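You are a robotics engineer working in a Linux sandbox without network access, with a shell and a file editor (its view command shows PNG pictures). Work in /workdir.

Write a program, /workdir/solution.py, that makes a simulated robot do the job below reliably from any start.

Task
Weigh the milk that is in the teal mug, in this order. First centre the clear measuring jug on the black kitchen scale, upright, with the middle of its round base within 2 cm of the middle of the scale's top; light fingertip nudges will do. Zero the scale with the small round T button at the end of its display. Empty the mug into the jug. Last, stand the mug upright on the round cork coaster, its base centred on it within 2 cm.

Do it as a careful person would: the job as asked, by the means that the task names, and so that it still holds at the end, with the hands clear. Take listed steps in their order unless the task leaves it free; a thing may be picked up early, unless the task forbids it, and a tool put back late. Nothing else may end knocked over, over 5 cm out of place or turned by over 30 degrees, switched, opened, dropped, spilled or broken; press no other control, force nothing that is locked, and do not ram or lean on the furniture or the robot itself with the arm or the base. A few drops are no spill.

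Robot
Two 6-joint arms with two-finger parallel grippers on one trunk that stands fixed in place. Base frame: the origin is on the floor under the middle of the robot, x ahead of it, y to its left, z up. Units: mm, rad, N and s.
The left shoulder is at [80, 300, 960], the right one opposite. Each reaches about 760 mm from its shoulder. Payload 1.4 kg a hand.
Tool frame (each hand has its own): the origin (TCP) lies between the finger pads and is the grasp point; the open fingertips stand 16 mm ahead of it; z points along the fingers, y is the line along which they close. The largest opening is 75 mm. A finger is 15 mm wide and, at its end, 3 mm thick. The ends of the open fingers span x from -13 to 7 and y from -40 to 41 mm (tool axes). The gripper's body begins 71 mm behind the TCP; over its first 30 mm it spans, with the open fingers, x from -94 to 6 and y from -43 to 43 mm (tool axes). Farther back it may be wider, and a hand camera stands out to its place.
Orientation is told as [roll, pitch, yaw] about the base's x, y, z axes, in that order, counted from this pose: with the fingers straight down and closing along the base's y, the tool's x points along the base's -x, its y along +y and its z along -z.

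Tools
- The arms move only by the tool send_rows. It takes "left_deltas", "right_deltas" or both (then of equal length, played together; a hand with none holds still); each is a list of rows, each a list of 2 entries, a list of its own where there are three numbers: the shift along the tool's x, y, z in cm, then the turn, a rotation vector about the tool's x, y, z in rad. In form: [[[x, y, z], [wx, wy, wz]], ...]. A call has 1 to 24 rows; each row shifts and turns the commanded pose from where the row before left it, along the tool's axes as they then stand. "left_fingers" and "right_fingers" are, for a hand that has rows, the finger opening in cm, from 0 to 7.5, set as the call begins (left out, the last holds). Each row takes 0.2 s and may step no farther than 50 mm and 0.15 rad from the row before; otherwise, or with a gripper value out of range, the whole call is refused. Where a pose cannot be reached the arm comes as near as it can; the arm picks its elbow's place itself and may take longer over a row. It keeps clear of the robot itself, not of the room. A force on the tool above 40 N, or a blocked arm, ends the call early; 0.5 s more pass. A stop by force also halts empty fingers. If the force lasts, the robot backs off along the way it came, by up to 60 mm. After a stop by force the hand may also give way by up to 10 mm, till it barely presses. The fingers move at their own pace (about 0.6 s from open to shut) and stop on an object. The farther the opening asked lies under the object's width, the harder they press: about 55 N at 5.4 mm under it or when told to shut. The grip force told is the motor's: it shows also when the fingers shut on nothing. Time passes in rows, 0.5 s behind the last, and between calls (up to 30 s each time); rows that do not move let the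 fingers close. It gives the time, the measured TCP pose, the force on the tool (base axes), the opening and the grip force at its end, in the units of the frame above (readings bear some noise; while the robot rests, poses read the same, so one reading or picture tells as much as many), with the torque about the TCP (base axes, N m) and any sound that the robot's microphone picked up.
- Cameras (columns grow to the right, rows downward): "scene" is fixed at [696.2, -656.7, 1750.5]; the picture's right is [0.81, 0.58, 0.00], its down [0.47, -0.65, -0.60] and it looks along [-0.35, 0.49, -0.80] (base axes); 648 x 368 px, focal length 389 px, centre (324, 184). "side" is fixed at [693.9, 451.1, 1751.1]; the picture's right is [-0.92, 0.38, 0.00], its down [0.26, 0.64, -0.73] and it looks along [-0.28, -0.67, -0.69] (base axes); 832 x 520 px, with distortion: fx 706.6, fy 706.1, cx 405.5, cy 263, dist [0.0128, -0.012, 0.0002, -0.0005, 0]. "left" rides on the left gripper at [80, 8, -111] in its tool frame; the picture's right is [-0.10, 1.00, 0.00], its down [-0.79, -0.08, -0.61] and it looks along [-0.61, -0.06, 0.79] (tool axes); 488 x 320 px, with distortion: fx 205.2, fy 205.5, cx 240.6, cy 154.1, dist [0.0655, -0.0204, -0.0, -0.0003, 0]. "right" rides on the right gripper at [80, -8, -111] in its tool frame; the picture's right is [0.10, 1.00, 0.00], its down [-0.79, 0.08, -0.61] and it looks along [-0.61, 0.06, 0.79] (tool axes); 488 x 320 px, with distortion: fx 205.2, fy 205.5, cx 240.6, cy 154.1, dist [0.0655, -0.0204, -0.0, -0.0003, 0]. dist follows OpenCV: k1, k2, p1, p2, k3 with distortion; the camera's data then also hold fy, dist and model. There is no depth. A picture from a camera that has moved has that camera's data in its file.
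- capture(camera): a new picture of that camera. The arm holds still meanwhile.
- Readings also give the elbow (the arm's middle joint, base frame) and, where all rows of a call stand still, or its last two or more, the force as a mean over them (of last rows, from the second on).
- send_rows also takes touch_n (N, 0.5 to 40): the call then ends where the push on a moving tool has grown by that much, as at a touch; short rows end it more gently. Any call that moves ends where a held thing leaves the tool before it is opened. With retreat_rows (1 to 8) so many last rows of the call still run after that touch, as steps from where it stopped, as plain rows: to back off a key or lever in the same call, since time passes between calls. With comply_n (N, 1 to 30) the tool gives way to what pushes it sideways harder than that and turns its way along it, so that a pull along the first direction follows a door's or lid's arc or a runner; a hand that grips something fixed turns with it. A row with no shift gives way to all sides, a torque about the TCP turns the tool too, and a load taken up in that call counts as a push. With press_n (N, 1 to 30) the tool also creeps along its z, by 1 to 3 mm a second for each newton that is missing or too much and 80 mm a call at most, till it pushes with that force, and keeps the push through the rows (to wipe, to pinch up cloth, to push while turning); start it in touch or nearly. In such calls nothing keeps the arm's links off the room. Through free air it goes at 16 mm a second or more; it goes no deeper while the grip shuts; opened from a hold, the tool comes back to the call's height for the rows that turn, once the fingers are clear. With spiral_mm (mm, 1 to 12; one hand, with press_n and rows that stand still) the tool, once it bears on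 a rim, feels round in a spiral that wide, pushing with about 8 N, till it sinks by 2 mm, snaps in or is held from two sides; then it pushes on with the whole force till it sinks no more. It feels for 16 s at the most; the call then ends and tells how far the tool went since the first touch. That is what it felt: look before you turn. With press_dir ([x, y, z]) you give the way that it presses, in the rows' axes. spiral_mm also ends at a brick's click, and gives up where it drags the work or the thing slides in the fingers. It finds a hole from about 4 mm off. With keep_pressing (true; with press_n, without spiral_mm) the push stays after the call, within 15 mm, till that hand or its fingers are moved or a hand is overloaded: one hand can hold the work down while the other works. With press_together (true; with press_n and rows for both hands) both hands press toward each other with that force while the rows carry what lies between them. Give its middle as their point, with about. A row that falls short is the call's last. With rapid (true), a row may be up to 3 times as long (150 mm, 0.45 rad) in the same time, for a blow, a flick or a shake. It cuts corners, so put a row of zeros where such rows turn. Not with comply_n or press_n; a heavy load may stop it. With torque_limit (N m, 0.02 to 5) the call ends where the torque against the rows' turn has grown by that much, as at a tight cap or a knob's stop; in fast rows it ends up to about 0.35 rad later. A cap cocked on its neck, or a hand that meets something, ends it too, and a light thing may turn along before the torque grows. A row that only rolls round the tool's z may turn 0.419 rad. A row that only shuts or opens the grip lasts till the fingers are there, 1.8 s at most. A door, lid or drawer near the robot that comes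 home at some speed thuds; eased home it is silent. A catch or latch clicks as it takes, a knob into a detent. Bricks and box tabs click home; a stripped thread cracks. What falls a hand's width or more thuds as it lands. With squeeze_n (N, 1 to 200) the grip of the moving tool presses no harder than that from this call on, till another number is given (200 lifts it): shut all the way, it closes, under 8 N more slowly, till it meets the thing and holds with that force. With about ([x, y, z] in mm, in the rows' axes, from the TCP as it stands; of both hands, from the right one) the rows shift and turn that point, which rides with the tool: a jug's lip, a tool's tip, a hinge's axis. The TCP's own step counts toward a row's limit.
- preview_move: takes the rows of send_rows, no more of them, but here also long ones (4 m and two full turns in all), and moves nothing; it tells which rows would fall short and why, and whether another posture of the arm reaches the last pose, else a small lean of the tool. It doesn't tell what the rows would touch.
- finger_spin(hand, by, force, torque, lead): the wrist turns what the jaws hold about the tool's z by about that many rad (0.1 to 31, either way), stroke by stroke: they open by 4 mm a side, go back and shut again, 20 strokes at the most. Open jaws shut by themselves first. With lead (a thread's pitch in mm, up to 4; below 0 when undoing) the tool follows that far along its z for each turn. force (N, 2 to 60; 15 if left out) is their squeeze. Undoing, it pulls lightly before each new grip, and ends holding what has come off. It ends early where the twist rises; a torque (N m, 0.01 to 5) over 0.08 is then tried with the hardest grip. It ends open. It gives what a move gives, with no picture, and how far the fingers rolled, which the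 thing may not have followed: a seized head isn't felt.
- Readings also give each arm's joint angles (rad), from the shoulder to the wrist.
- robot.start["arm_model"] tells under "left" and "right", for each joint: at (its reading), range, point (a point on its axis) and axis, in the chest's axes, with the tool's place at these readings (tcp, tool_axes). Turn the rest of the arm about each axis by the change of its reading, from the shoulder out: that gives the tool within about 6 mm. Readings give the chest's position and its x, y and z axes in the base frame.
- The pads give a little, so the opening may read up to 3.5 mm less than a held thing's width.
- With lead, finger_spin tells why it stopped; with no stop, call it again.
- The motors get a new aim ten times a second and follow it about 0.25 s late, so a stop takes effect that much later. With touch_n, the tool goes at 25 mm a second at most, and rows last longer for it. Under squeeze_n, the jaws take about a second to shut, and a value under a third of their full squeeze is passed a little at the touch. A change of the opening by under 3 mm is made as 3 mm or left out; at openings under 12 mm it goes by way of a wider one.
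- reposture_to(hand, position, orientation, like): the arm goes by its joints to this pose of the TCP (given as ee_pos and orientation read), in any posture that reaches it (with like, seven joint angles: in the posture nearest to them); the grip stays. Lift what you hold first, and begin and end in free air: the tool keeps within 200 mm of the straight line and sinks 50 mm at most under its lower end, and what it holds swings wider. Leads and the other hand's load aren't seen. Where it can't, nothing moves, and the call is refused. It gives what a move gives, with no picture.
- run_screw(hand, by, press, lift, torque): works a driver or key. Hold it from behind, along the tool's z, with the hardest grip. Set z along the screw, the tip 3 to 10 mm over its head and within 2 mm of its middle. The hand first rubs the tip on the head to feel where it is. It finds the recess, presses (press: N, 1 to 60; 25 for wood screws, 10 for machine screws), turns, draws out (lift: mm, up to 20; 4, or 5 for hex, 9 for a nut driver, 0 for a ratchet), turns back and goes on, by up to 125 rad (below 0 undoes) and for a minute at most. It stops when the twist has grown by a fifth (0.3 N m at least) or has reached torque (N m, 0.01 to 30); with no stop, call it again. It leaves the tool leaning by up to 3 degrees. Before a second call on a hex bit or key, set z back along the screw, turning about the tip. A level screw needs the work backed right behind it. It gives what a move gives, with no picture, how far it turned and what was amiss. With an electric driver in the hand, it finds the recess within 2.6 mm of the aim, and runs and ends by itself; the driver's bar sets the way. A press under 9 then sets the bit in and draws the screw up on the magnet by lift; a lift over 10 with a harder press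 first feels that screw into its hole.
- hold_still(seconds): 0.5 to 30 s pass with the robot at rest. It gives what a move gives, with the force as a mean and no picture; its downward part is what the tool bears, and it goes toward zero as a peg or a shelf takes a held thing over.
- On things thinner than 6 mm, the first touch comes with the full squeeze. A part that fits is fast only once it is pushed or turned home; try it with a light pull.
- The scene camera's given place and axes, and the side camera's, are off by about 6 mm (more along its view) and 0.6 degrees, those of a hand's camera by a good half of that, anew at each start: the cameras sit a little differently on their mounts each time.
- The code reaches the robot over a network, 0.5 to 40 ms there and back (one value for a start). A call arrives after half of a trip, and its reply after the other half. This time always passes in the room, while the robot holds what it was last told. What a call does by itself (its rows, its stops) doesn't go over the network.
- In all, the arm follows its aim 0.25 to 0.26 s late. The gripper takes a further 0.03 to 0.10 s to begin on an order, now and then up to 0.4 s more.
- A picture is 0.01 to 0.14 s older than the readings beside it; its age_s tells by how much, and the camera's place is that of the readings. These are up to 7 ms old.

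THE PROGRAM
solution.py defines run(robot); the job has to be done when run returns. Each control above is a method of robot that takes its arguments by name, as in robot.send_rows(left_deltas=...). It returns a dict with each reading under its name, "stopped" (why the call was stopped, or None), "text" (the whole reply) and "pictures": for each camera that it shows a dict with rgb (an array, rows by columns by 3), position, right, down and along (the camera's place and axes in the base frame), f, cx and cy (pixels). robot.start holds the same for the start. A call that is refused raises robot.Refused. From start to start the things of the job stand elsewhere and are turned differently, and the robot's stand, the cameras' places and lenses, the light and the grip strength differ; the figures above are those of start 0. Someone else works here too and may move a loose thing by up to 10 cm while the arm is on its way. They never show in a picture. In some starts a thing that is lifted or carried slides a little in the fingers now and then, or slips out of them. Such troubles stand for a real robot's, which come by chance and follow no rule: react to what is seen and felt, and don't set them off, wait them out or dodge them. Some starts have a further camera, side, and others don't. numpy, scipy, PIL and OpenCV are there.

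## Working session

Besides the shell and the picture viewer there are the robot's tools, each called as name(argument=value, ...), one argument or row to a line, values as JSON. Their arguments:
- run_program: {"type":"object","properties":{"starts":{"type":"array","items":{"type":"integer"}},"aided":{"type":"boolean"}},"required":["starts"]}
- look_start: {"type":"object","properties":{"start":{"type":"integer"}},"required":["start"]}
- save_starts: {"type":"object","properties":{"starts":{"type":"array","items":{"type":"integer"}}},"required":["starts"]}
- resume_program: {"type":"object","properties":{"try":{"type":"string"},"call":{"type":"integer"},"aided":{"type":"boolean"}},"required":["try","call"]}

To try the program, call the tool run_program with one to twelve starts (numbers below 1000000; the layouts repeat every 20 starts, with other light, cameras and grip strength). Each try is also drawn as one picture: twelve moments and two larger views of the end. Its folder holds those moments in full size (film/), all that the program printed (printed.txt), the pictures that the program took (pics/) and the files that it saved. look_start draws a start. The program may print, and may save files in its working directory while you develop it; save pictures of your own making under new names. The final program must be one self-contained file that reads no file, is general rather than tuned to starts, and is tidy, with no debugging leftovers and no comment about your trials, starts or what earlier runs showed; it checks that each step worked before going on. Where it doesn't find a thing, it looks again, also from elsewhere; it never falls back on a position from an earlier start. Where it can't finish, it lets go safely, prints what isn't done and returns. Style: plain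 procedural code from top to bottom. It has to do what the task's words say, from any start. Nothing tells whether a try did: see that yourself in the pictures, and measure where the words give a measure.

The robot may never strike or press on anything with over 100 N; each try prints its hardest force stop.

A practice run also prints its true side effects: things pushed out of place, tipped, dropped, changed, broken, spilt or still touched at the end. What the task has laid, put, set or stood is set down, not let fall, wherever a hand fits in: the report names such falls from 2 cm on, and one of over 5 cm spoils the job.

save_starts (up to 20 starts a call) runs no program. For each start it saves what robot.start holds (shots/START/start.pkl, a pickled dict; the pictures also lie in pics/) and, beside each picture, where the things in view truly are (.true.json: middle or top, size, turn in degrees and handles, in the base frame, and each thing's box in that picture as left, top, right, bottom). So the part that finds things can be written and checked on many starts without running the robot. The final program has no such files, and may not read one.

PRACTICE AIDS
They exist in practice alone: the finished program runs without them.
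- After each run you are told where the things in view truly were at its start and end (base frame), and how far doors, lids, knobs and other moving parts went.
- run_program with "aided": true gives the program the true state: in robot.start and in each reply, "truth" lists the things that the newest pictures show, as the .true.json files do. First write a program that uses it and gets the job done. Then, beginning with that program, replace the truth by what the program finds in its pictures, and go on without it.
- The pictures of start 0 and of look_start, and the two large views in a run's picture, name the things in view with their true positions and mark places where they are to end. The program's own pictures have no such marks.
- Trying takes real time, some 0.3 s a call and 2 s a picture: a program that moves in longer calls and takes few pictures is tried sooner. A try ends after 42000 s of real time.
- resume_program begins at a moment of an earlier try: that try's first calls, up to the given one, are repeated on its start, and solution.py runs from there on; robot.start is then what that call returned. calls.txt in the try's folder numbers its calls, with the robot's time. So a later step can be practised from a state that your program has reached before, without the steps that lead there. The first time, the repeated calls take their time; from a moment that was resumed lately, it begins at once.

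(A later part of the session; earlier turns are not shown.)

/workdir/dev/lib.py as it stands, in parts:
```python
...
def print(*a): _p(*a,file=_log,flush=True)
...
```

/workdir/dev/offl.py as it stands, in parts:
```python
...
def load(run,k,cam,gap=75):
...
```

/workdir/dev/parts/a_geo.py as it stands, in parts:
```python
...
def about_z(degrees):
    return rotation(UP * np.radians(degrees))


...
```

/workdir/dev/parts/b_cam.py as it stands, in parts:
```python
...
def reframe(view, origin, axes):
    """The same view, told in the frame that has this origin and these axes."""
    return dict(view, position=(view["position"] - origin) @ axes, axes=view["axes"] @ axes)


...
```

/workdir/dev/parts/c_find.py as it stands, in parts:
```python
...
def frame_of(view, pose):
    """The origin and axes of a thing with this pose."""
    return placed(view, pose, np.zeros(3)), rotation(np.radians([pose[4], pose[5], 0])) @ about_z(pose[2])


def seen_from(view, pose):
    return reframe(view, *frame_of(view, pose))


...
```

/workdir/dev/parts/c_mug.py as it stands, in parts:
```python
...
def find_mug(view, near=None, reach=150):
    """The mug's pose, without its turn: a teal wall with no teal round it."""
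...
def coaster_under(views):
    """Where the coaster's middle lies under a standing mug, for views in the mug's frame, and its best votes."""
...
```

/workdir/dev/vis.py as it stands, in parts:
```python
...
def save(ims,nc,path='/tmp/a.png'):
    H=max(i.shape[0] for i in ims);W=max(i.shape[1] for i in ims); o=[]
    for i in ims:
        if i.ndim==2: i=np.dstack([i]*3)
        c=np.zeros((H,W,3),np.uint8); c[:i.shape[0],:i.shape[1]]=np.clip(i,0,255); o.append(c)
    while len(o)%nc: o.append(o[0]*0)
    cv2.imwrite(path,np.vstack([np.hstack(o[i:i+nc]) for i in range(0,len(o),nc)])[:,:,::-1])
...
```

```bash
cd /workdir; cat dev/parts/c_mug.py
```

```text
def mug_outline(camera):
    """The edges of the mug's teal wall as seen from this point of the mug's frame."""
    facing, radius = azimuth(camera), MUG_R - 0.8
    half = np.degrees(np.arccos(min(0.9, radius / np.hypot(*camera[:2]))))
    left, right = radius * level(facing - half), radius * level(facing + half)
    steep = np.clip(camera[2] / np.linalg.norm(camera - MUG_R * level(facing)), 0, 1)
    first, last = facing - 0.8 * half, facing + 0.8 * half
    foot = arc(UP * 5 * (1 - np.sqrt(1 - steep ** 2)), radius - 5 * (1 - steep), 14, first, last)
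    rim = arc(UP * MUG_H, radius - (1.5 if camera[2] > MUG_H else 1), 14, last, first)
    return np.vstack([segments([left + UP * 90, left + UP * 12], 5), foot,
                      segments([right + UP * 12, right + UP * 90], 5), rim])


def mug_votes(view, spots):
    """For a mug at each of these spots: the share of teal on its wall, and just outside it."""
    toward = view["position"] - spots
    facing = azimuth(toward)[:, None]
    half = np.degrees(np.arccos(np.minimum(0.9, MUG_R / np.hypot(toward[:, :1], toward[:, 1:2]))))
    wall = [[a, MUG_R, z] for a in (-0.7, -0.35, 0, 0.35, 0.7) for z in (10, 35, 60, 88)]
    around = [[a, MUG_R + 6, z] for a in (-1, 1) for z in (12, 40, 60, 85)]
    around += [[a, r, z] for a in (-0.6, -0.2, 0.2, 0.6) for r, z in ((MUG_R, -7), (MUG_R - 8, MUG_H + 6))]
    teal = (view["teal"] - 0.4) * view["free"]
    shares = []
    for part in (np.array(wall), np.array(around)):
        points = spots[:, None] + part[:, 1:2] * level(facing + half * part[:, 0]) + part[:, 2:] * UP
        shares.append(sample(teal, project(view, points)).mean(1) + 0.4)
    return shares


def find_mug(view, near=None, reach=150):
    """The mug's pose, without its turn: a teal wall with no teal round it."""
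    spots = lattice(*search_area(near, reach, 7), COUNTER + view["slack"][1] * np.arange(-6.0, 7, 2))
    for step in (3, 0):
        inside, outside = mug_votes(view, spots)
        best = spots[np.argmax(inside - outside - 0.001 * np.abs(spots[:, 2] - COUNTER))]
        spots = best + step * lattice(*[np.arange(-4.0, 5)] * 3) * [1, 1, min(1, view["slack"][1])]
    return fit_mug(view, [best[0], best[1], 0, best[2] - COUNTER, 0, 0])


def fit_mug(view, pose, shift=40):
    for tint, reach in ((-TEAL, 5), (None, 4), (None, 2)):
        pose, found = fit_pose(view, mug_outline(seen_from(view, pose)["position"]), pose, tint, 15, [reach], shift)
    inside, outside = mug_votes(seen_from(view, pose), np.zeros((1, 3)))
    return pose, found.mean(), (inside - outside)[0]


def handle_votes(view):
    """For each turn of the mug, 0 to 359 degrees, how much teal lies where its handle would stick out."""
    line = segments(MUG_HANDLE, 4).mean(1)
    points = line[:, :1] * level(np.arange(360.0))[:, None] + line[:, 1:] * UP
    wall = np.vstack([arc(UP * z, MUG_R + 4, 24)[:, 0] for z in (0, MUG_H + 2)])
    beside = view["free"].copy()
    cv2.fillConvexPoly(beside, cv2.convexHull(np.clip(project(view, wall), -2000, 2000).astype(np.int32)), 0)
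    width = view["focal"][0] * 3 / np.linalg.norm(view["position"])
    teal = cv2.GaussianBlur(view["teal"], (0, 0), max(0.5, width)) - 0.25
    return sample(teal * beside, project(view, points)).mean(1)


def clean_edges(view, pieces, half):
    """From 0 to 1, how well the pieces lie on a single edge that runs their way, unlike the wood's stripes."""
    middle, _, normal = piece_frames(view, pieces)
    step, clear = colour_step(view, middle, half * normal)
    along = colour_step(view, middle, half * normal[..., ::-1] * [1, -1])[0]
    within = colour_step(view, middle - (2 * half + 0.5) * normal, half * normal)[0]
    edge = clear * np.maximum(step_size(step, None) - 0.7 * (step_size(along, None) + step_size(within, None)), 0)
    return (edge / (edge + 3 * half)).mean(-1)


def without_mug(view):
    return dict(view, free=view["free"] * cv2.erode((view["teal"] < 0.3).astype(np.float32), np.ones((5, 5))))


def coaster_votes(view, poses, half):
    """For a coaster with each of these poses: a clean edge round its top, which is plain and warm-coloured."""
    disc = np.vstack([arc(UP * COASTER_H, radius, count)[:, 0] for radius, count in ((11, 4), (24, 9), (36, 15))])
    plain = sample(view["plain"], project(view, placed(view, poses, disc))).mean(1)
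    return clean_edges(view, placed(view, poses, arc(UP * COASTER_H, COASTER_R - 1, 28)), half) + plain - 0.5


def coaster_under(views):
    """Where the coaster's middle lies under a standing mug, for views in the mug's frame, and its best votes."""
    spots, votes = lattice(*search_area((0, 0), 45, 1.5), [-1.0]), []
    for view in views:
        facing = azimuth(view["position"])
        pieces = np.vstack([arc((0, 0, 0), COASTER_R - 1, 22, facing - 110, facing + 110),
                            arc(-UP * (COASTER_H - 1), COASTER_R, 14, facing - 70, facing + 70)])
        votes.append(clean_edges(without_mug(view), spots[:, None, None] + pieces, 1.2))
    best = np.argmax(np.square(votes).sum(0))
    log("   votes", np.array(votes)[:, best] * 10)  #DEV
    return spots[best], np.max(votes, 0)[best]


def find_coaster(view, near, reach, taken):
    """The coaster's pose and its votes. Places that other things take up are left out."""
    slopes = [cv2.Sobel(view["colour"], -1, *order, scale=0.3) for order in ((1, 0), (0, 1))]
    slope = np.sqrt((np.array(slopes) ** 2).sum(0).mean(-1))
    view = without_mug(view)
    view["plain"] = view["free"] * (view["wood"] > 0.45 * view["woodiness"]) * (0.5 - slope / (slope + 12))
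    spots = lattice(*search_area(near, reach, 4))
    for place, size in taken:
        spots = spots[np.linalg.norm(spots - place[:2], axis=1) > size]
    across = level(azimuth(view["axes"][2]) + 90)[:2]
    errors = [(0, 0)] if view["slack"][0] < 2 else lattice([-10, 0, 10], [-5, -2.5, 0, 2.5, 5])
    rough = []
    for height, tilt in errors:
        poses = np.c_[spots, np.tile([0, height, *tilt * across], (len(spots), 1))]
        rough += peaks_of(poses, coaster_votes(view, poses, 2 if len(errors) > 1 else 1.3), 4, 25)
    fits = [climb(view, lambda tries: coaster_votes(view, tries, 1.3), guess, 6, 0.01, 0.6)
            for guess in peaks_of(np.array(rough), coaster_votes(view, np.array(rough), 2), 4, 25)]
    state["rival"] = max([fit[1] for fit in fits if np.linalg.norm((fit[0] - max(fits, key=lambda fit: fit[1])[0])[:2]) > 40] + [0])  #DEV
    return max(fits, key=lambda fit: fit[1])
```

View /workdir/runs/043_start139/film.png

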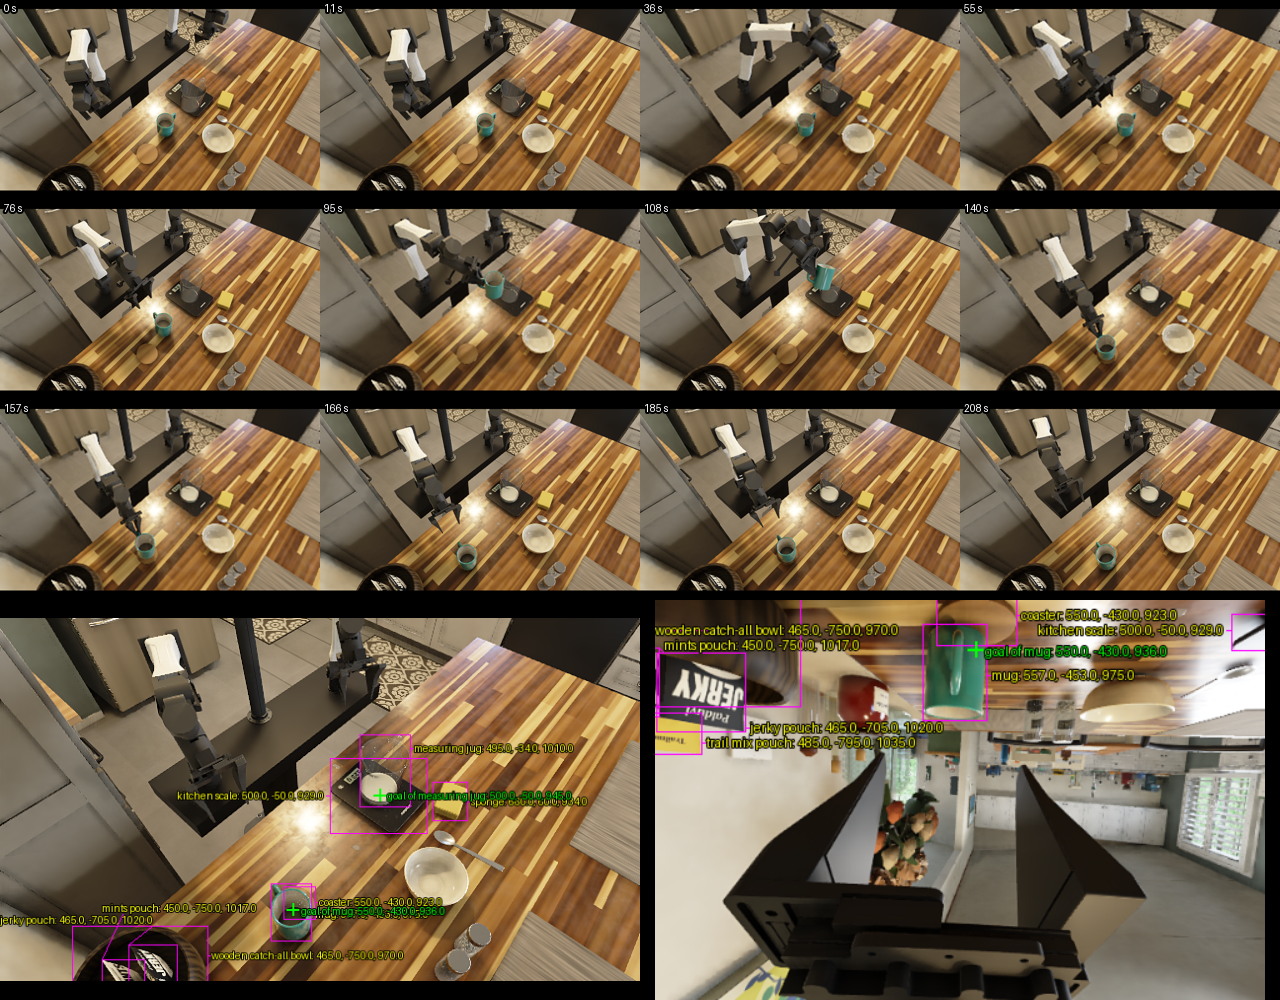

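```bash
cd /workdir; ls runs/043_start139/pics | tr '\n' ' '; echo; cut -c1-170 runs/043_start139/calls.txt | sed -n '95,240p'; cat dev/offl.py
```

```text
000_left.json 000_left.png 000_right.json 000_right.png 000_scene.json 000_scene.png 000_side.json 000_side.png 001_side.json 001_side.png 002_scene.json 002_scene.png 003_side.json 003_side.png 004_scene.json 004_scene.png 005_side.json 005_side.png 006_scene.json 006_scene.png 008_left.json 008_left.png 009_side.json 009_side.png 010_scene.json 010_scene.png 012_right.json 012_right.png 013_left.json 013_left.png 018_left.json 018_left.png 023_left.json 023_left.png 027_left.json 027_left.png 034_left.json 034_left.png 035_right.json 035_right.png 037_left.json 037_left.png 043_left.json 043_left.png 044_left.json 044_left.png 047_right.json 047_right.png 049_right.json 049_right.png 063_right.json 063_right.png 064_side.json 064_side.png 065_scene.json 065_scene.png 067_right.json 067_right.png 068_side.json 068_side.png 069_scene.json 069_scene.png 077_right.json 077_right.png 079_right.json 079_right.png 081_right.json 081_right.png 083_right.json 083_right.png 085_right.json 085_right.png 086_left.json 086_left.png 089_right.json 089_right.png 091_right.json 091_right.png 093_right.json 093_right.png 095_right.json 095_right.png 097_right.json 097_right.png 099_right.json 099_right.png 102_right.json 102_right.png 104_right.json 104_right.png 106_right.json 106_right.png 109_right.json 109_right.png 110_left.json 110_left.png 111_side.json 111_side.png 113_scene.json 113_scene.png 115_right.json 115_right.png 117_right.json 117_right.png 118_right.json 118_right.png 119_left.json 119_left.png 120_left.json 120_left.png 121_side.json 121_side.png 123_scene.json 123_scene.png 131_left.json 131_left.png 132_right.json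 132_right.png 134_right.json 134_right.png 138_right.json 138_right.png 139_right.json 139_right.png 142_right.json 142_right.png 151_right.json 151_right.png 152_side.json 152_side.png 153_scene.json 153_scene.png 154_right.json 154_right.png 155_side.json 155_side.png 156_scene.json 156_scene.png 158_right.json 158_right.png 159_side.json 159_side.png 160_scene.json 160_scene.png 167_right.json 167_right.png 169_right.json 169_right.png 171_right.json 171_right.png 174_right.json 174_right.png 175_right.json 175_right.png 182_right.json 182_right.png 183_side.json 183_side.png 185_scene.json 185_scene.png 186_right.json 186_right.png 187_side.json 187_side.png 188_scene.json 188_scene.png 190_right.json 190_right.png 191_side.json 191_side.png 192_scene.json 192_scene.png 198_right.json 198_right.png 200_right.json 200_right.png 202_right.json 202_right.png 204_right.json 204_right.png 206_right.json 206_right.png 207_right.json 207_right.png 215_right.json 215_right.png 216_side.json 216_side.png 217_scene.json 217_scene.png 218_right.json 218_right.png 219_side.json 219_side.png 220_scene.json 220_scene.png 222_right.json 222_right.png 223_side.json 223_side.png 224_scene.json 224_scene.png 232_right.json 232_right.png 234_right.json 234_right.png 236_right.json 236_right.png 238_right.json 238_right.png 239_right.json 239_right.png 247_right.json 247_right.png 248_side.json 248_side.png 249_scene.json 249_scene.png 
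95 99.2 s send_rows
96 99.2 s capture
97 99.3 s capture
98 100.9 s capture
99 101.1 s capture
100 103.1 s send_rows
101 103.1 s capture
102 104.2 s send_rows
103 104.2 s capture
104 104.3 s capture
105 104.3 s capture
106 106.2 s capture
107 108.1 s capture
108 108.3 s capture
109 110.4 s send_rows
110 115.8 s send_rows
111 116.9 s send_rows
112 120.4 s hold_still
113 125.5 s send_rows
114 125.5 s capture
115 127.3 s capture
116 128.4 s send_rows
117 128.4 s capture
118 132.4 s send_rows
119 133.1 s send_rows
120 133.1 s capture
121 133.1 s capture
122 137.2 s send_rows
123 137.9 s send_rows
124 137.9 s capture
125 139.3 s send_rows
126 140.0 s send_rows
127 140.7 s send_rows
128 143.3 s send_rows
129 144.4 s send_rows
130 146.1 s send_rows
131 147.0 s send_rows
132 147.0 s capture
133 147.3 s capture
134 147.4 s capture
135 147.5 s capture
136 147.8 s capture
137 147.9 s capture
138 148.8 s send_rows
139 148.8 s capture
140 149.1 s capture
141 149.1 s capture
142 150.1 s send_rows
143 150.8 s send_rows
144 151.9 s send_rows
145 152.6 s send_rows
146 153.9 s send_rows
147 154.8 s send_rows
148 154.8 s capture
149 155.8 s send_rows
150 155.8 s capture
151 156.5 s send_rows
152 156.5 s capture
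153 157.5 s send_rows
154 157.5 s capture
155 157.5 s capture
156 158.7 s send_rows
157 159.4 s send_rows
158 161.7 s send_rows
159 162.8 s send_rows
160 164.5 s send_rows
161 165.4 s send_rows
162 165.4 s capture
163 165.8 s capture
164 165.9 s capture
165 166.0 s capture
166 166.2 s capture
167 166.3 s capture
168 167.2 s send_rows
169 167.2 s capture
170 167.5 s capture
171 167.6 s capture
172 168.5 s send_rows
173 169.2 s send_rows
174 170.3 s send_rows
175 171.7 s send_rows
176 172.6 s send_rows
177 172.6 s capture
178 173.5 s send_rows
179 173.5 s capture
180 174.3 s send_rows
181 174.3 s capture
182 175.3 s send_rows
183 175.3 s capture
184 176.1 s send_rows
185 176.1 s capture
186 176.1 s capture
187 177.3 s send_rows
188 178.0 s send_rows
189 180.6 s send_rows
190 181.7 s send_rows
191 183.4 s send_rows
192 184.3 s send_rows
193 184.3 s capture
194 184.6 s capture
195 184.7 s capture
196 184.8 s capture
197 185.1 s capture
198 185.1 s capture
199 186.1 s send_rows
200 186.1 s capture
201 186.4 s capture
202 186.4 s capture
203 187.4 s send_rows
204 188.7 s send_rows
205 189.4 s send_rows
206 190.1 s send_rows
207 190.8 s send_rows
208 192.2 s send_rows
209 193.2 s send_rows
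210 193.2 s capture
211 194.1 s send_rows
212 194.1 s capture
213 194.9 s send_rows
214 194.9 s capture
215 195.8 s send_rows
216 195.8 s capture
217 195.9 s capture
218 197.0 s send_rows
219 197.7 s send_rows
220 200.0 s send_rows
221 201.2 s send_rows
222 202.9 s send_rows
223 203.8 s send_rows
224 203.8 s capture
225 204.2 s capture
226 204.3 s capture
227 205.3 s send_rows
228 206.4 s send_rows
229 207.5 s send_rows
"""offline look at a final-build try's pictures"""
import json,sys,glob,importlib.util
import numpy as np
from PIL import Image
np.set_printoptions(precision=1,suppress=True,linewidth=200)
exec(open('/workdir/dev/final_v1.py').read())
def cam_axes(hand):
    s=HANDS[hand]
    j=json.load(open('/workdir/start0/pics/000_%s.json'%hand))
    rd={'left':([306.7,300.0,1032.5],[0.007,-0.005,-0.01]),'right':([237.0,-463.3,1034.5],[-0.01,0.0,-0.005])}[hand]
    R=Rotation.from_euler('xyz',rd[1]).as_matrix()@FINGERS_DOWN
    return (np.array(j['position'])-rd[0])@R, np.array([j['right'],j['down'],j['along']])@R
def load(run,k,cam,gap=75):
    f='/workdir/runs/%s/pics/%s_%s'%(run,k,cam)
    p=json.load(open(f+'.json')); p['rgb']=np.array(Image.open(f+'.png').convert('RGB'))
    view=make_view(p)
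    if cam not in HANDS: return dict(view,pivot=view['position'],slack=(1,0.02)),None
    o,A=cam_axes(cam); axes=view['axes'].T@A; axes=rotation(rotation_vector(axes)); place=view['position']-axes@o
    own=reframe(view,place,axes); shift=mount_error(own,gap)[0] if gap>70 else np.zeros(3)
    free=gripper_mask(dict(own,position=own['position']+shift),gap)
    return dict(view,position=view['position']+axes@shift,free=free,pivot=place,slack=(7,3.5)),(place,axes)
if __name__=='__main__':
    run=sys.argv[1]; near=np.array(eval(sys.argv[2]),float)
    for k in sys.argv[3:]:
        v,t=load(run,k,'left'); pose,sc=find_scale(v,near); own=seen_from(v,pose)
        spot,votes=find_jug(own,(0,0),130)
        print(k,'tcp',t[0],'scale',pose,round(sc,2),'jug',spot[:2],round(votes,2),'handle',np.argmax(jug_handle_votes(own,spot)),'digits',digits_shown(own),flush=True)
```

```bash
cd /workdir; cat dev/parts/e_look.py
```

```text
# ---------------------------------------------------------------- looking for things
# A thing has an origin, the tilt that the camera's error gives it, and a yaw: of the mug and the
# jug, the way that the handle points.

def axes_of(thing):
    return thing["tilt"] @ about_z(thing["yaw"])


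def bearing_of(thing):
    """The azimuth at which a thing lies from the right shoulder."""
    return azimuth(thing["origin"] - state["arm"]["right"]["point"][0])


def recognise(name, view, near=None, reach=150):
    """The scale, the mug or the coaster in this view, or None."""
    if name == "scale":
        pose, score = find_scale(view, near)
        good, yaw = score > (0.4 if near is None else 0.6), pose[2]
    elif name == "mug":
        pose, score, teal = find_mug(view, near, reach)
        good, yaw = score > 0.35 and teal > 0.3, None
    else:
        things = state["things"]
        taken = [(things[other]["origin"], size) for other, size in (("scale", 120), ("mug", 50)) if other in things]
        pose, score = find_coaster(view, near, reach, taken)
        good, yaw = score > (0.35 if near is None else 0.24), 0.0
    origin, axes = frame_of(view, pose)
    dev_seen(name, origin, pose, score)  #DEV
    thing = {"origin": origin, "tilt": axes @ about_z(-pose[2]), "yaw": yaw, "view": view, "score": score}
    return thing if good else None


def sightings(hand, name):
    """Places where a thing seems to be: as last known, then in view after view, also from the drawn-back hand."""
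    if name in state["things"]:
        yield state["things"][name]
    for bearing in (None, 0, 25, -25, 50):
        cameras = state["fixed"]
        if bearing is not None:
            az = -HANDS[hand] * bearing
            lookout = state["arm"][hand]["point"][0] * [1, 1, 0] + 220 * level(az) + (COUNTER + 160) * UP, aim(az, 66)
            if not possible(hand, [lookout], 75, 25):
                continue
            travel(hand, lookout, None if sag_of(hand).any() else 75)
            cameras = cameras + [hand]
        seen = [recognise(name, look(camera)) for camera in cameras]
        yield from sorted(filter(None, seen), key=lambda thing: -thing["score"])


def locate(hand, name):
    for thing in sightings(hand, name):
        state["things"][name] = thing
        return thing
    raise Failed(f"the {name} is nowhere to be seen")


def inspect(hand, name, viewpoint, gap=75):
    """Sees a thing from close by, with the hand at viewpoint(thing); searches on where it is not there."""
    for thing in sightings(hand, name):
        for _ in range(3):
            state["things"][name] = thing
            goal = viewpoint(thing)
            if goal is None:
                break
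            place, axes = tool(hand)
            if np.linalg.norm(goal[0] - place) > (65 if hand == "left" else 20) or np.trace(goal[1].T @ axes) < 2.97:
                travel(hand, goal, gap)
            seen = recognise(name, look(hand), thing["origin"])
            if seen is None:
                break
            if np.linalg.norm((seen["origin"] - thing["origin"])[:2]) < (65 if hand == "left" else 45):
                state["things"][name] = seen
                return seen
            thing = seen
    raise Failed(f"the {name} is not to be found within reach")


def first_possible(hand, choices, gap, margin=12, ignore=()):
    """The first of these lists of poses that the hand can take, or None."""
    return next((poses for poses in choices if possible(hand, poses, gap, margin, ignore)), None)


def scale_viewpoint(hand, scale):
    """A pose beside the scale's near end from which the hand's camera sees all of it."""
    offset, az, steepest = ((-165, 110, 150), -30, 48) if hand == "left" else ((-165, -85, 115), 22, 60)
    choices = ([fingertip_pose(dict(scale, tilt=np.eye(3)), np.add(offset, [ahead, 0, 0]), az, pitch)]
               for ahead in (0, -40, 40, -80) for pitch in range(steepest, 34, -5))
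    poses = first_possible(hand, choices, 75)
    return poses and poses[0]


def watch_scale():
    """The left hand's view of the scale, told in the scale's frame."""
    scale = inspect("left", "scale", lambda thing: scale_viewpoint("left", thing))
    place, axes = tool("left")
    view = reframe(scale["view"], scale["origin"], axes_of(scale))
    scale["origin"] = scale["origin"] + state["mismatch"]
    state["things"]["left hand"] = {"origin": (place - 75 * axes[:, 2] + state["mismatch"]) * [1, 1, 0] + COUNTER * UP}
    return view


def see_scale():
    """The scale as the right hand sees it. What the left hand sees is from now on told in the right one's readings."""
    scale = inspect("right", "scale", lambda thing: scale_viewpoint("right", thing))
    watch_scale()
    state["mismatch"] = state["mismatch"] + scale["origin"] - state["things"]["scale"]["origin"]
    log("   mismatch", state["mismatch"])  #DEV
    state["things"]["scale"] = scale
    return scale


def fixed_views():
    """New views from those fixed cameras that see the scale, told in the scale's frame."""
    scale, views = state["things"]["scale"], []
    for view in map(look, state["fixed"]):
        guess = np.r_[scale["origin"][:2], scale["yaw"], 0, 0, 0]
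        pose, quality = fit_scale(view, climb(view, lambda tries: scale_votes(view, tries), guess, 15, 2)[0])
        log("   fixed", pose, quality)  #DEV
        if quality > 0.45:
            views.append(seen_from(view, pose))
    return views


def watch_jug(near=(0, 0), reach=130):
    """Where the middle of the jug's base is, in the scale's frame."""
    for _ in range(3):
        view = watch_scale()
        spot, votes = find_jug(view, near, reach)
        log("   see jug", spot, votes, state["rival"], "true", dev_jug(), "zero", shows_zero(view))  #DEV
        if votes > 0.3:
            scale = state["things"]["scale"]
            jug = state["things"].setdefault("jug", {"yaw": None})
            jug["origin"] = scale["origin"] + axes_of(scale) @ spot
            return spot
        near, reach = (0, 0), 160
        move("left", [shifted(tool("left"), -30 * UP)])
    raise Failed("the jug is not to be seen")


def jug_yaw(spot):
    """The way that the jug's handle points, by the votes of all cameras that see the scale."""
    shifts = lattice([-2.5, 0, 2.5], [-2.5, 0, 2.5], [0])
    votes = sum(np.max([jug_handle_votes(view, spot + shift) for shift in shifts], 0)
                for view in fixed_views() or [watch_scale()])
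    return state["things"]["scale"]["yaw"] + np.argmax(votes)


def mug_views(mug):
    """Views in the standing mug's frame: the hand's, then new ones from those fixed cameras that see it."""
    yield reframe(mug["view"], mug["origin"], mug["tilt"])
    for view in map(look, state["fixed"]):
        pose, support, teal = find_mug(view, mug["origin"], 35)
        if support > 0.6 and teal > 0.3:
            yield seen_from(view, pose)


def mug_yaw(mug, expected):
    """The way that the mug's handle points. Where the mug hides it from the hand, other cameras help."""
    votes = np.zeros(360)
    for view in mug_views(mug):
        votes += handle_votes(view)
        log("   handle", votes.argmax(), votes.max(), "expected", expected)  #DEV
        if votes.max() > 0.15:
            break
    if expected is not None:
        votes = votes + 0.05 * np.exp(-(wrap(np.arange(360) - expected) / 20) ** 2)
    return float(np.argmax(votes))


def mug_view(view, origin, axes, slack):
    """The view, told as if a lifted mug with this pose stood on the counter; it tips about its handle."""
    standing = reframe(view, origin - axes @ (COUNTER * UP), axes)
    return dict(standing, pivot=(COUNTER + 55) * UP + [62, 0, 0], slack=slack)


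def held_mug():
    """The origin and axes of the mug in the right hand."""
    (place, axes), (origin, own) = tool("right"), state["held"]
    return place + axes @ origin, axes @ own


def see_hold(sight):
    """Fits how the mug sits in the fingers, as it may have slid along its handle or tipped; tells if it sits well.

    Each fit starts from the hold as it was taken. Of the latest three, the middle one counts.
    """
    (origin, axes), sight = state["holds"][0], reframe(sight, *tool("right"))
    for slides in (np.arange(-50.0, 11, 2), np.zeros(1)):
        view = mug_view(sight, origin, axes, (6, 15))
        inside, outside = mug_votes(view, np.outer(COUNTER + slides, UP))
        pose, support, teal = fit_mug(view, [0, 0, 0, slides[np.argmax(inside - outside)], 0, 0], 1.0)
        if support < 0.3 or teal < 0.2:
            log("   hold lost", pose, support, teal)  #DEV
            return False
        shift, turn = frame_of(view, pose)
        origin, axes = origin + axes @ (shift - COUNTER * UP), axes @ turn
    state["holds"].append((origin, axes))
    latest = state["holds"][-3:]
    state["held"] = min(latest, key=lambda hold: sum(np.linalg.norm(hold[0] - other[0]) for other in latest))
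    height, pitch = -origin @ axes[:, 2], np.degrees(np.arcsin(-axes[2, 2]))
    log("   hold", support, teal, "tcp", -origin @ axes, "pitch", pitch, np.degrees(np.arcsin(-state["held"][1][2, 2])), true("mug"))  #DEV
    return height < 72 and pitch > GRASP_PITCH - 20


def check_hold():
    """Makes sure, by feel and by sight, that the mug is still held well; returns the hand's view."""
    sight = look("right")
    if gap_of("right") < 3 or state["reading"]["right_grip_force"] < 15 or not see_hold(sight):
        raise Stopped("the mug has slipped in the fingers")
    return sight


def reading_error():
    """How far the held mug lies from where the readings put it, by the cameras that see both it and the scale."""
    views = [watch_scale()] + fixed_views()
    scale, (origin, axes) = state["things"]["scale"], held_mug()
    origin, axes = (origin - scale["origin"]) @ about_z(scale["yaw"]), about_z(-scale["yaw"]) @ axes
    weights, moment = np.eye(3) / 15 ** 2, np.zeros(3)
    for view in views:
        own = mug_view(view, origin, axes, (12, 2))
        pose, support, teal = find_mug(own, (0, 0), 35)
        if support > 0.35 and teal > 0.3:
            error = axes @ (placed(own, pose, UP * MUG_H / 2) - UP * (COUNTER + MUG_H / 2))
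            ray = origin + axes @ UP * MUG_H / 2 + error - view["position"]
            depth = np.outer(ray, ray) / (ray @ ray)
            weight = (np.eye(3) - depth) / 3 ** 2 + depth / (0.05 * np.linalg.norm(ray)) ** 2
            weights, moment = weights + weight, moment + weight @ error
            log("      error", error)  #DEV
    return about_z(scale["yaw"]) @ np.linalg.solve(weights, moment)
```

```bash
cd /workdir; cat > /tmp/m.py <<'E'
from PIL import Image, ImageDraw
import sys
run=sys.argv[1]; names=sys.argv[2:]
W,H=488,320
cols=3; rows=(len(names)+cols-1)//cols
im=Image.new('RGB',(W*cols,H*rows))
for i,n in enumerate(names):
    p=Image.open(f'/workdir/runs/{run}/pics/{n}.png').convert('RGB')
    if 'right' in n or 'left' in n: p=p.rotate(180)
    p=p.resize((W,H)); ImageDraw.Draw(p).text((4,4),n,fill=(255,255,0)); im.paste(p,(W*(i%cols),H*(i//cols)))
im.save('/tmp/m.png')
E
python /tmp/m.py 043_start139 138_right 139_right 142_right 151_right 154_right 158_right 174_right 175_right 182_right 206_right 207_right 215_right
```

```text
(no output)
```

View /tmp/m.png

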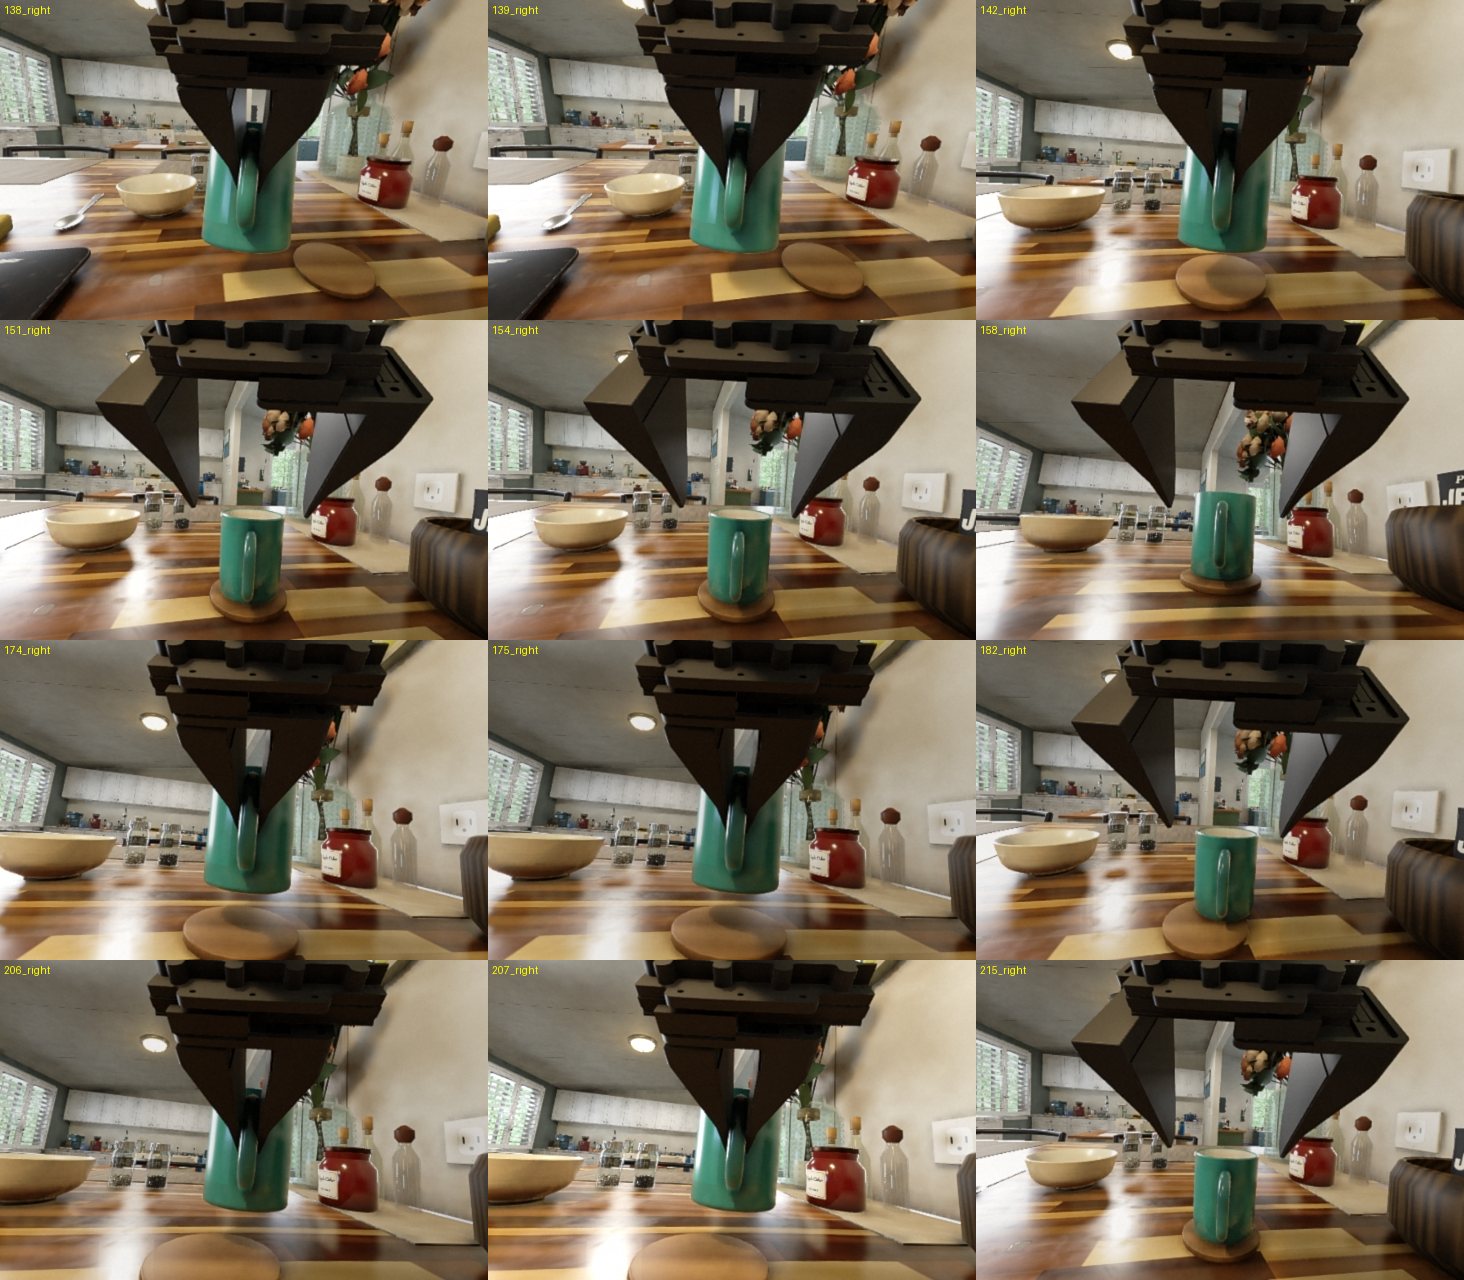

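```bash
cd /workdir/dev; cat t74.py | head -30; cat > t90.py <<'E'
src=open('/workdir/dev/offl.py').read().replace('final_v1','final_v3').split("if __name__")[0]
exec(src)
run='043_start139'
for ks in (('151','152','153'),('182','183','185'),('215','216','217'),('247','248','249')):
    v,t=load(run,ks[0],'right')
    pose,sc,teal=find_mug(v,np.array([555,-440.]),100)
    o,ax=frame_of(v,pose); tilt=ax@about_z(-pose[2])
    views=[reframe(v,o,tilt)]
    print(ks,'hand',pose,sc,teal)
    for k,c in zip(ks[1:],('side','scene')):
        w,_=load(run,k,c); p,s,te=find_mug(w,o,35); print('   ',c,p,round(s,2),round(te,2))
        if s>0.6 and te>0.3: views.append(seen_from(w,p))
    print('  all',coaster_under(views))
    for w in views: print('  one',coaster_under([w]))
E
python t90.py
```

```text
import sys
src=open('offl.py').read().split("if __name__")[0].replace('final_v1','final_v2'); exec(src)
import os
S={110:(650,0),111:(500,-50),112:(500,-50),113:(500,-50),114:(500,-50),115:(500,-150),116:(500,0),117:(500,-50),118:(550,-50),119:(500,-50)}
rows=[];ends=[]
for s,near in S.items():
    run='037_start%d'%s
    ks=sorted(os.path.basename(f)[:-9] for f in glob.glob('/workdir/runs/%s/pics/*_left.png'%run))
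    ks=[k for k in ks if int(k)>0]; row=[]
    for k in ks:
        v,t=load(run,k,'left'); pose,sc=find_scale(v,np.array(near,float)); own=seen_from(v,pose)
        g=lattice(DISPLAY[0]+np.linspace(14,-14,42),np.linspace(33,-33,99),[SCALE_TOP])
        im=sample(np.array(Image.open('/workdir/runs/%s/pics/%s_left.png'%(run,k)).convert('RGB'),np.float32),project(own,g)).reshape(42,99,3)
        row.append(np.pad(im,((2,2),(2,2),(0,0))))
    row=row[:5]+row[5:][-9:]
    row+= [0*row[0]]*(14-len(row)); lab=np.zeros((46,46,3),np.float32); cv2.putText(lab,str(s),(2,30),0,.6,(255,255,0),1)
    rows.append(np.hstack([lab]+row))
    e=Image.open(sorted(glob.glob('/workdir/runs/%s/film/*.png'%run))[-1]).convert('RGB'); ends.append(e)
Image.fromarray(np.vstack(rows).clip(0,255).astype(np.uint8)).save('/tmp/disp.png')
print(ends[0].size)
W=Image.new('RGB',(3*520,4*260))
for i,e in enumerate(ends):
    w,h=e.size; W.paste(e.crop((int(w*.2),int(h*.3),w,h)).resize((520,260)),(i%3*520,i//3*260))
W.save('/tmp/ends.png')
('151', '152', '153') hand [ 546.7 -426.5    0.     0.3   -2.1   -1.1] 0.8666666666666667 0.7776538
    side [ 551.1 -421.4   -0.     0.1   -0.     0. ] 0.92 0.72
    scene [ 544.1 -419.1   -0.     0.2   -0.    -0. ] 0.98 0.45
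  all (array([ 19.5, -22.5,  -1. ]), np.float32(0.5055428))
  one (array([-4.5,  1.5, -1. ]), np.float32(0.5289094))
  one (array([ 19.5, -21. ,  -1. ]), np.float32(0.43831295))
  one (array([ 19.5, -22.5,  -1. ]), np.float32(0.5055428))
('182', '183', '185') hand [ 578.5 -450.8    0.     8.    -0.8    4.8] 0.9 0.72537696
    side [ 575.1 -445.1   -0.     0.    -0.    -0. ] 0.92 0.73
    scene [ 568.5 -442.2   -0.     0.1    0.    -0. ] 0.85 0.37
  all (array([-22.5,  24. ,  -1. ]), np.float32(0.55648327))
  one (array([-22.5,  24. ,  -1. ]), np.float32(0.55648327))
  one (array([ 13.5, -22.5,  -1. ]), np.float32(0.31519046))
  one (array([ 12. , -22.5,  -1. ]), np.float32(0.3456911))
('215', '216', '217') hand [ 547.3 -428.5    0.     0.    -1.7   -0.6] 0.8666666666666667 0.74325037
    side [ 550.5 -423.2    0.     0.    -0.     0. ] 0.97 0.71
    scene [ 543.3 -420.5   -0.     0.3   -0.    -0. ] 0.98 0.43
  all (array([ 19.5, -21. ,  -1. ]), np.float32(0.50260687))
  one (array([-6.,  3., -1.]), np.float32(0.48764217))
  one (array([ 21. , -19.5,  -1. ]), np.float32(0.46405548))
  one (array([ 19.5, -21. ,  -1. ]), np.float32(0.50260687))
('247', '248', '249') hand [ 575.8 -452.9    0.     7.6   -1.     4.6] 0.9333333333333333 0.70983803
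    side [ 572.  -446.9   -0.     0.1   -0.    -0. ] 0.9 0.73
    scene [ 565.4 -443.9   -0.     0.1   -0.    -0. ] 0.88 0.39
  all (array([-21. ,  25.5,  -1. ]), np.float32(0.5572226))
  one (array([-21. ,  25.5,  -1. ]), np.float32(0.5572226))
  one (array([ 3. , -1.5, -1. ]), np.float32(0.34320772))
  one (array([-1.5, -4.5, -1. ]), np.float32(0.37307885))
```

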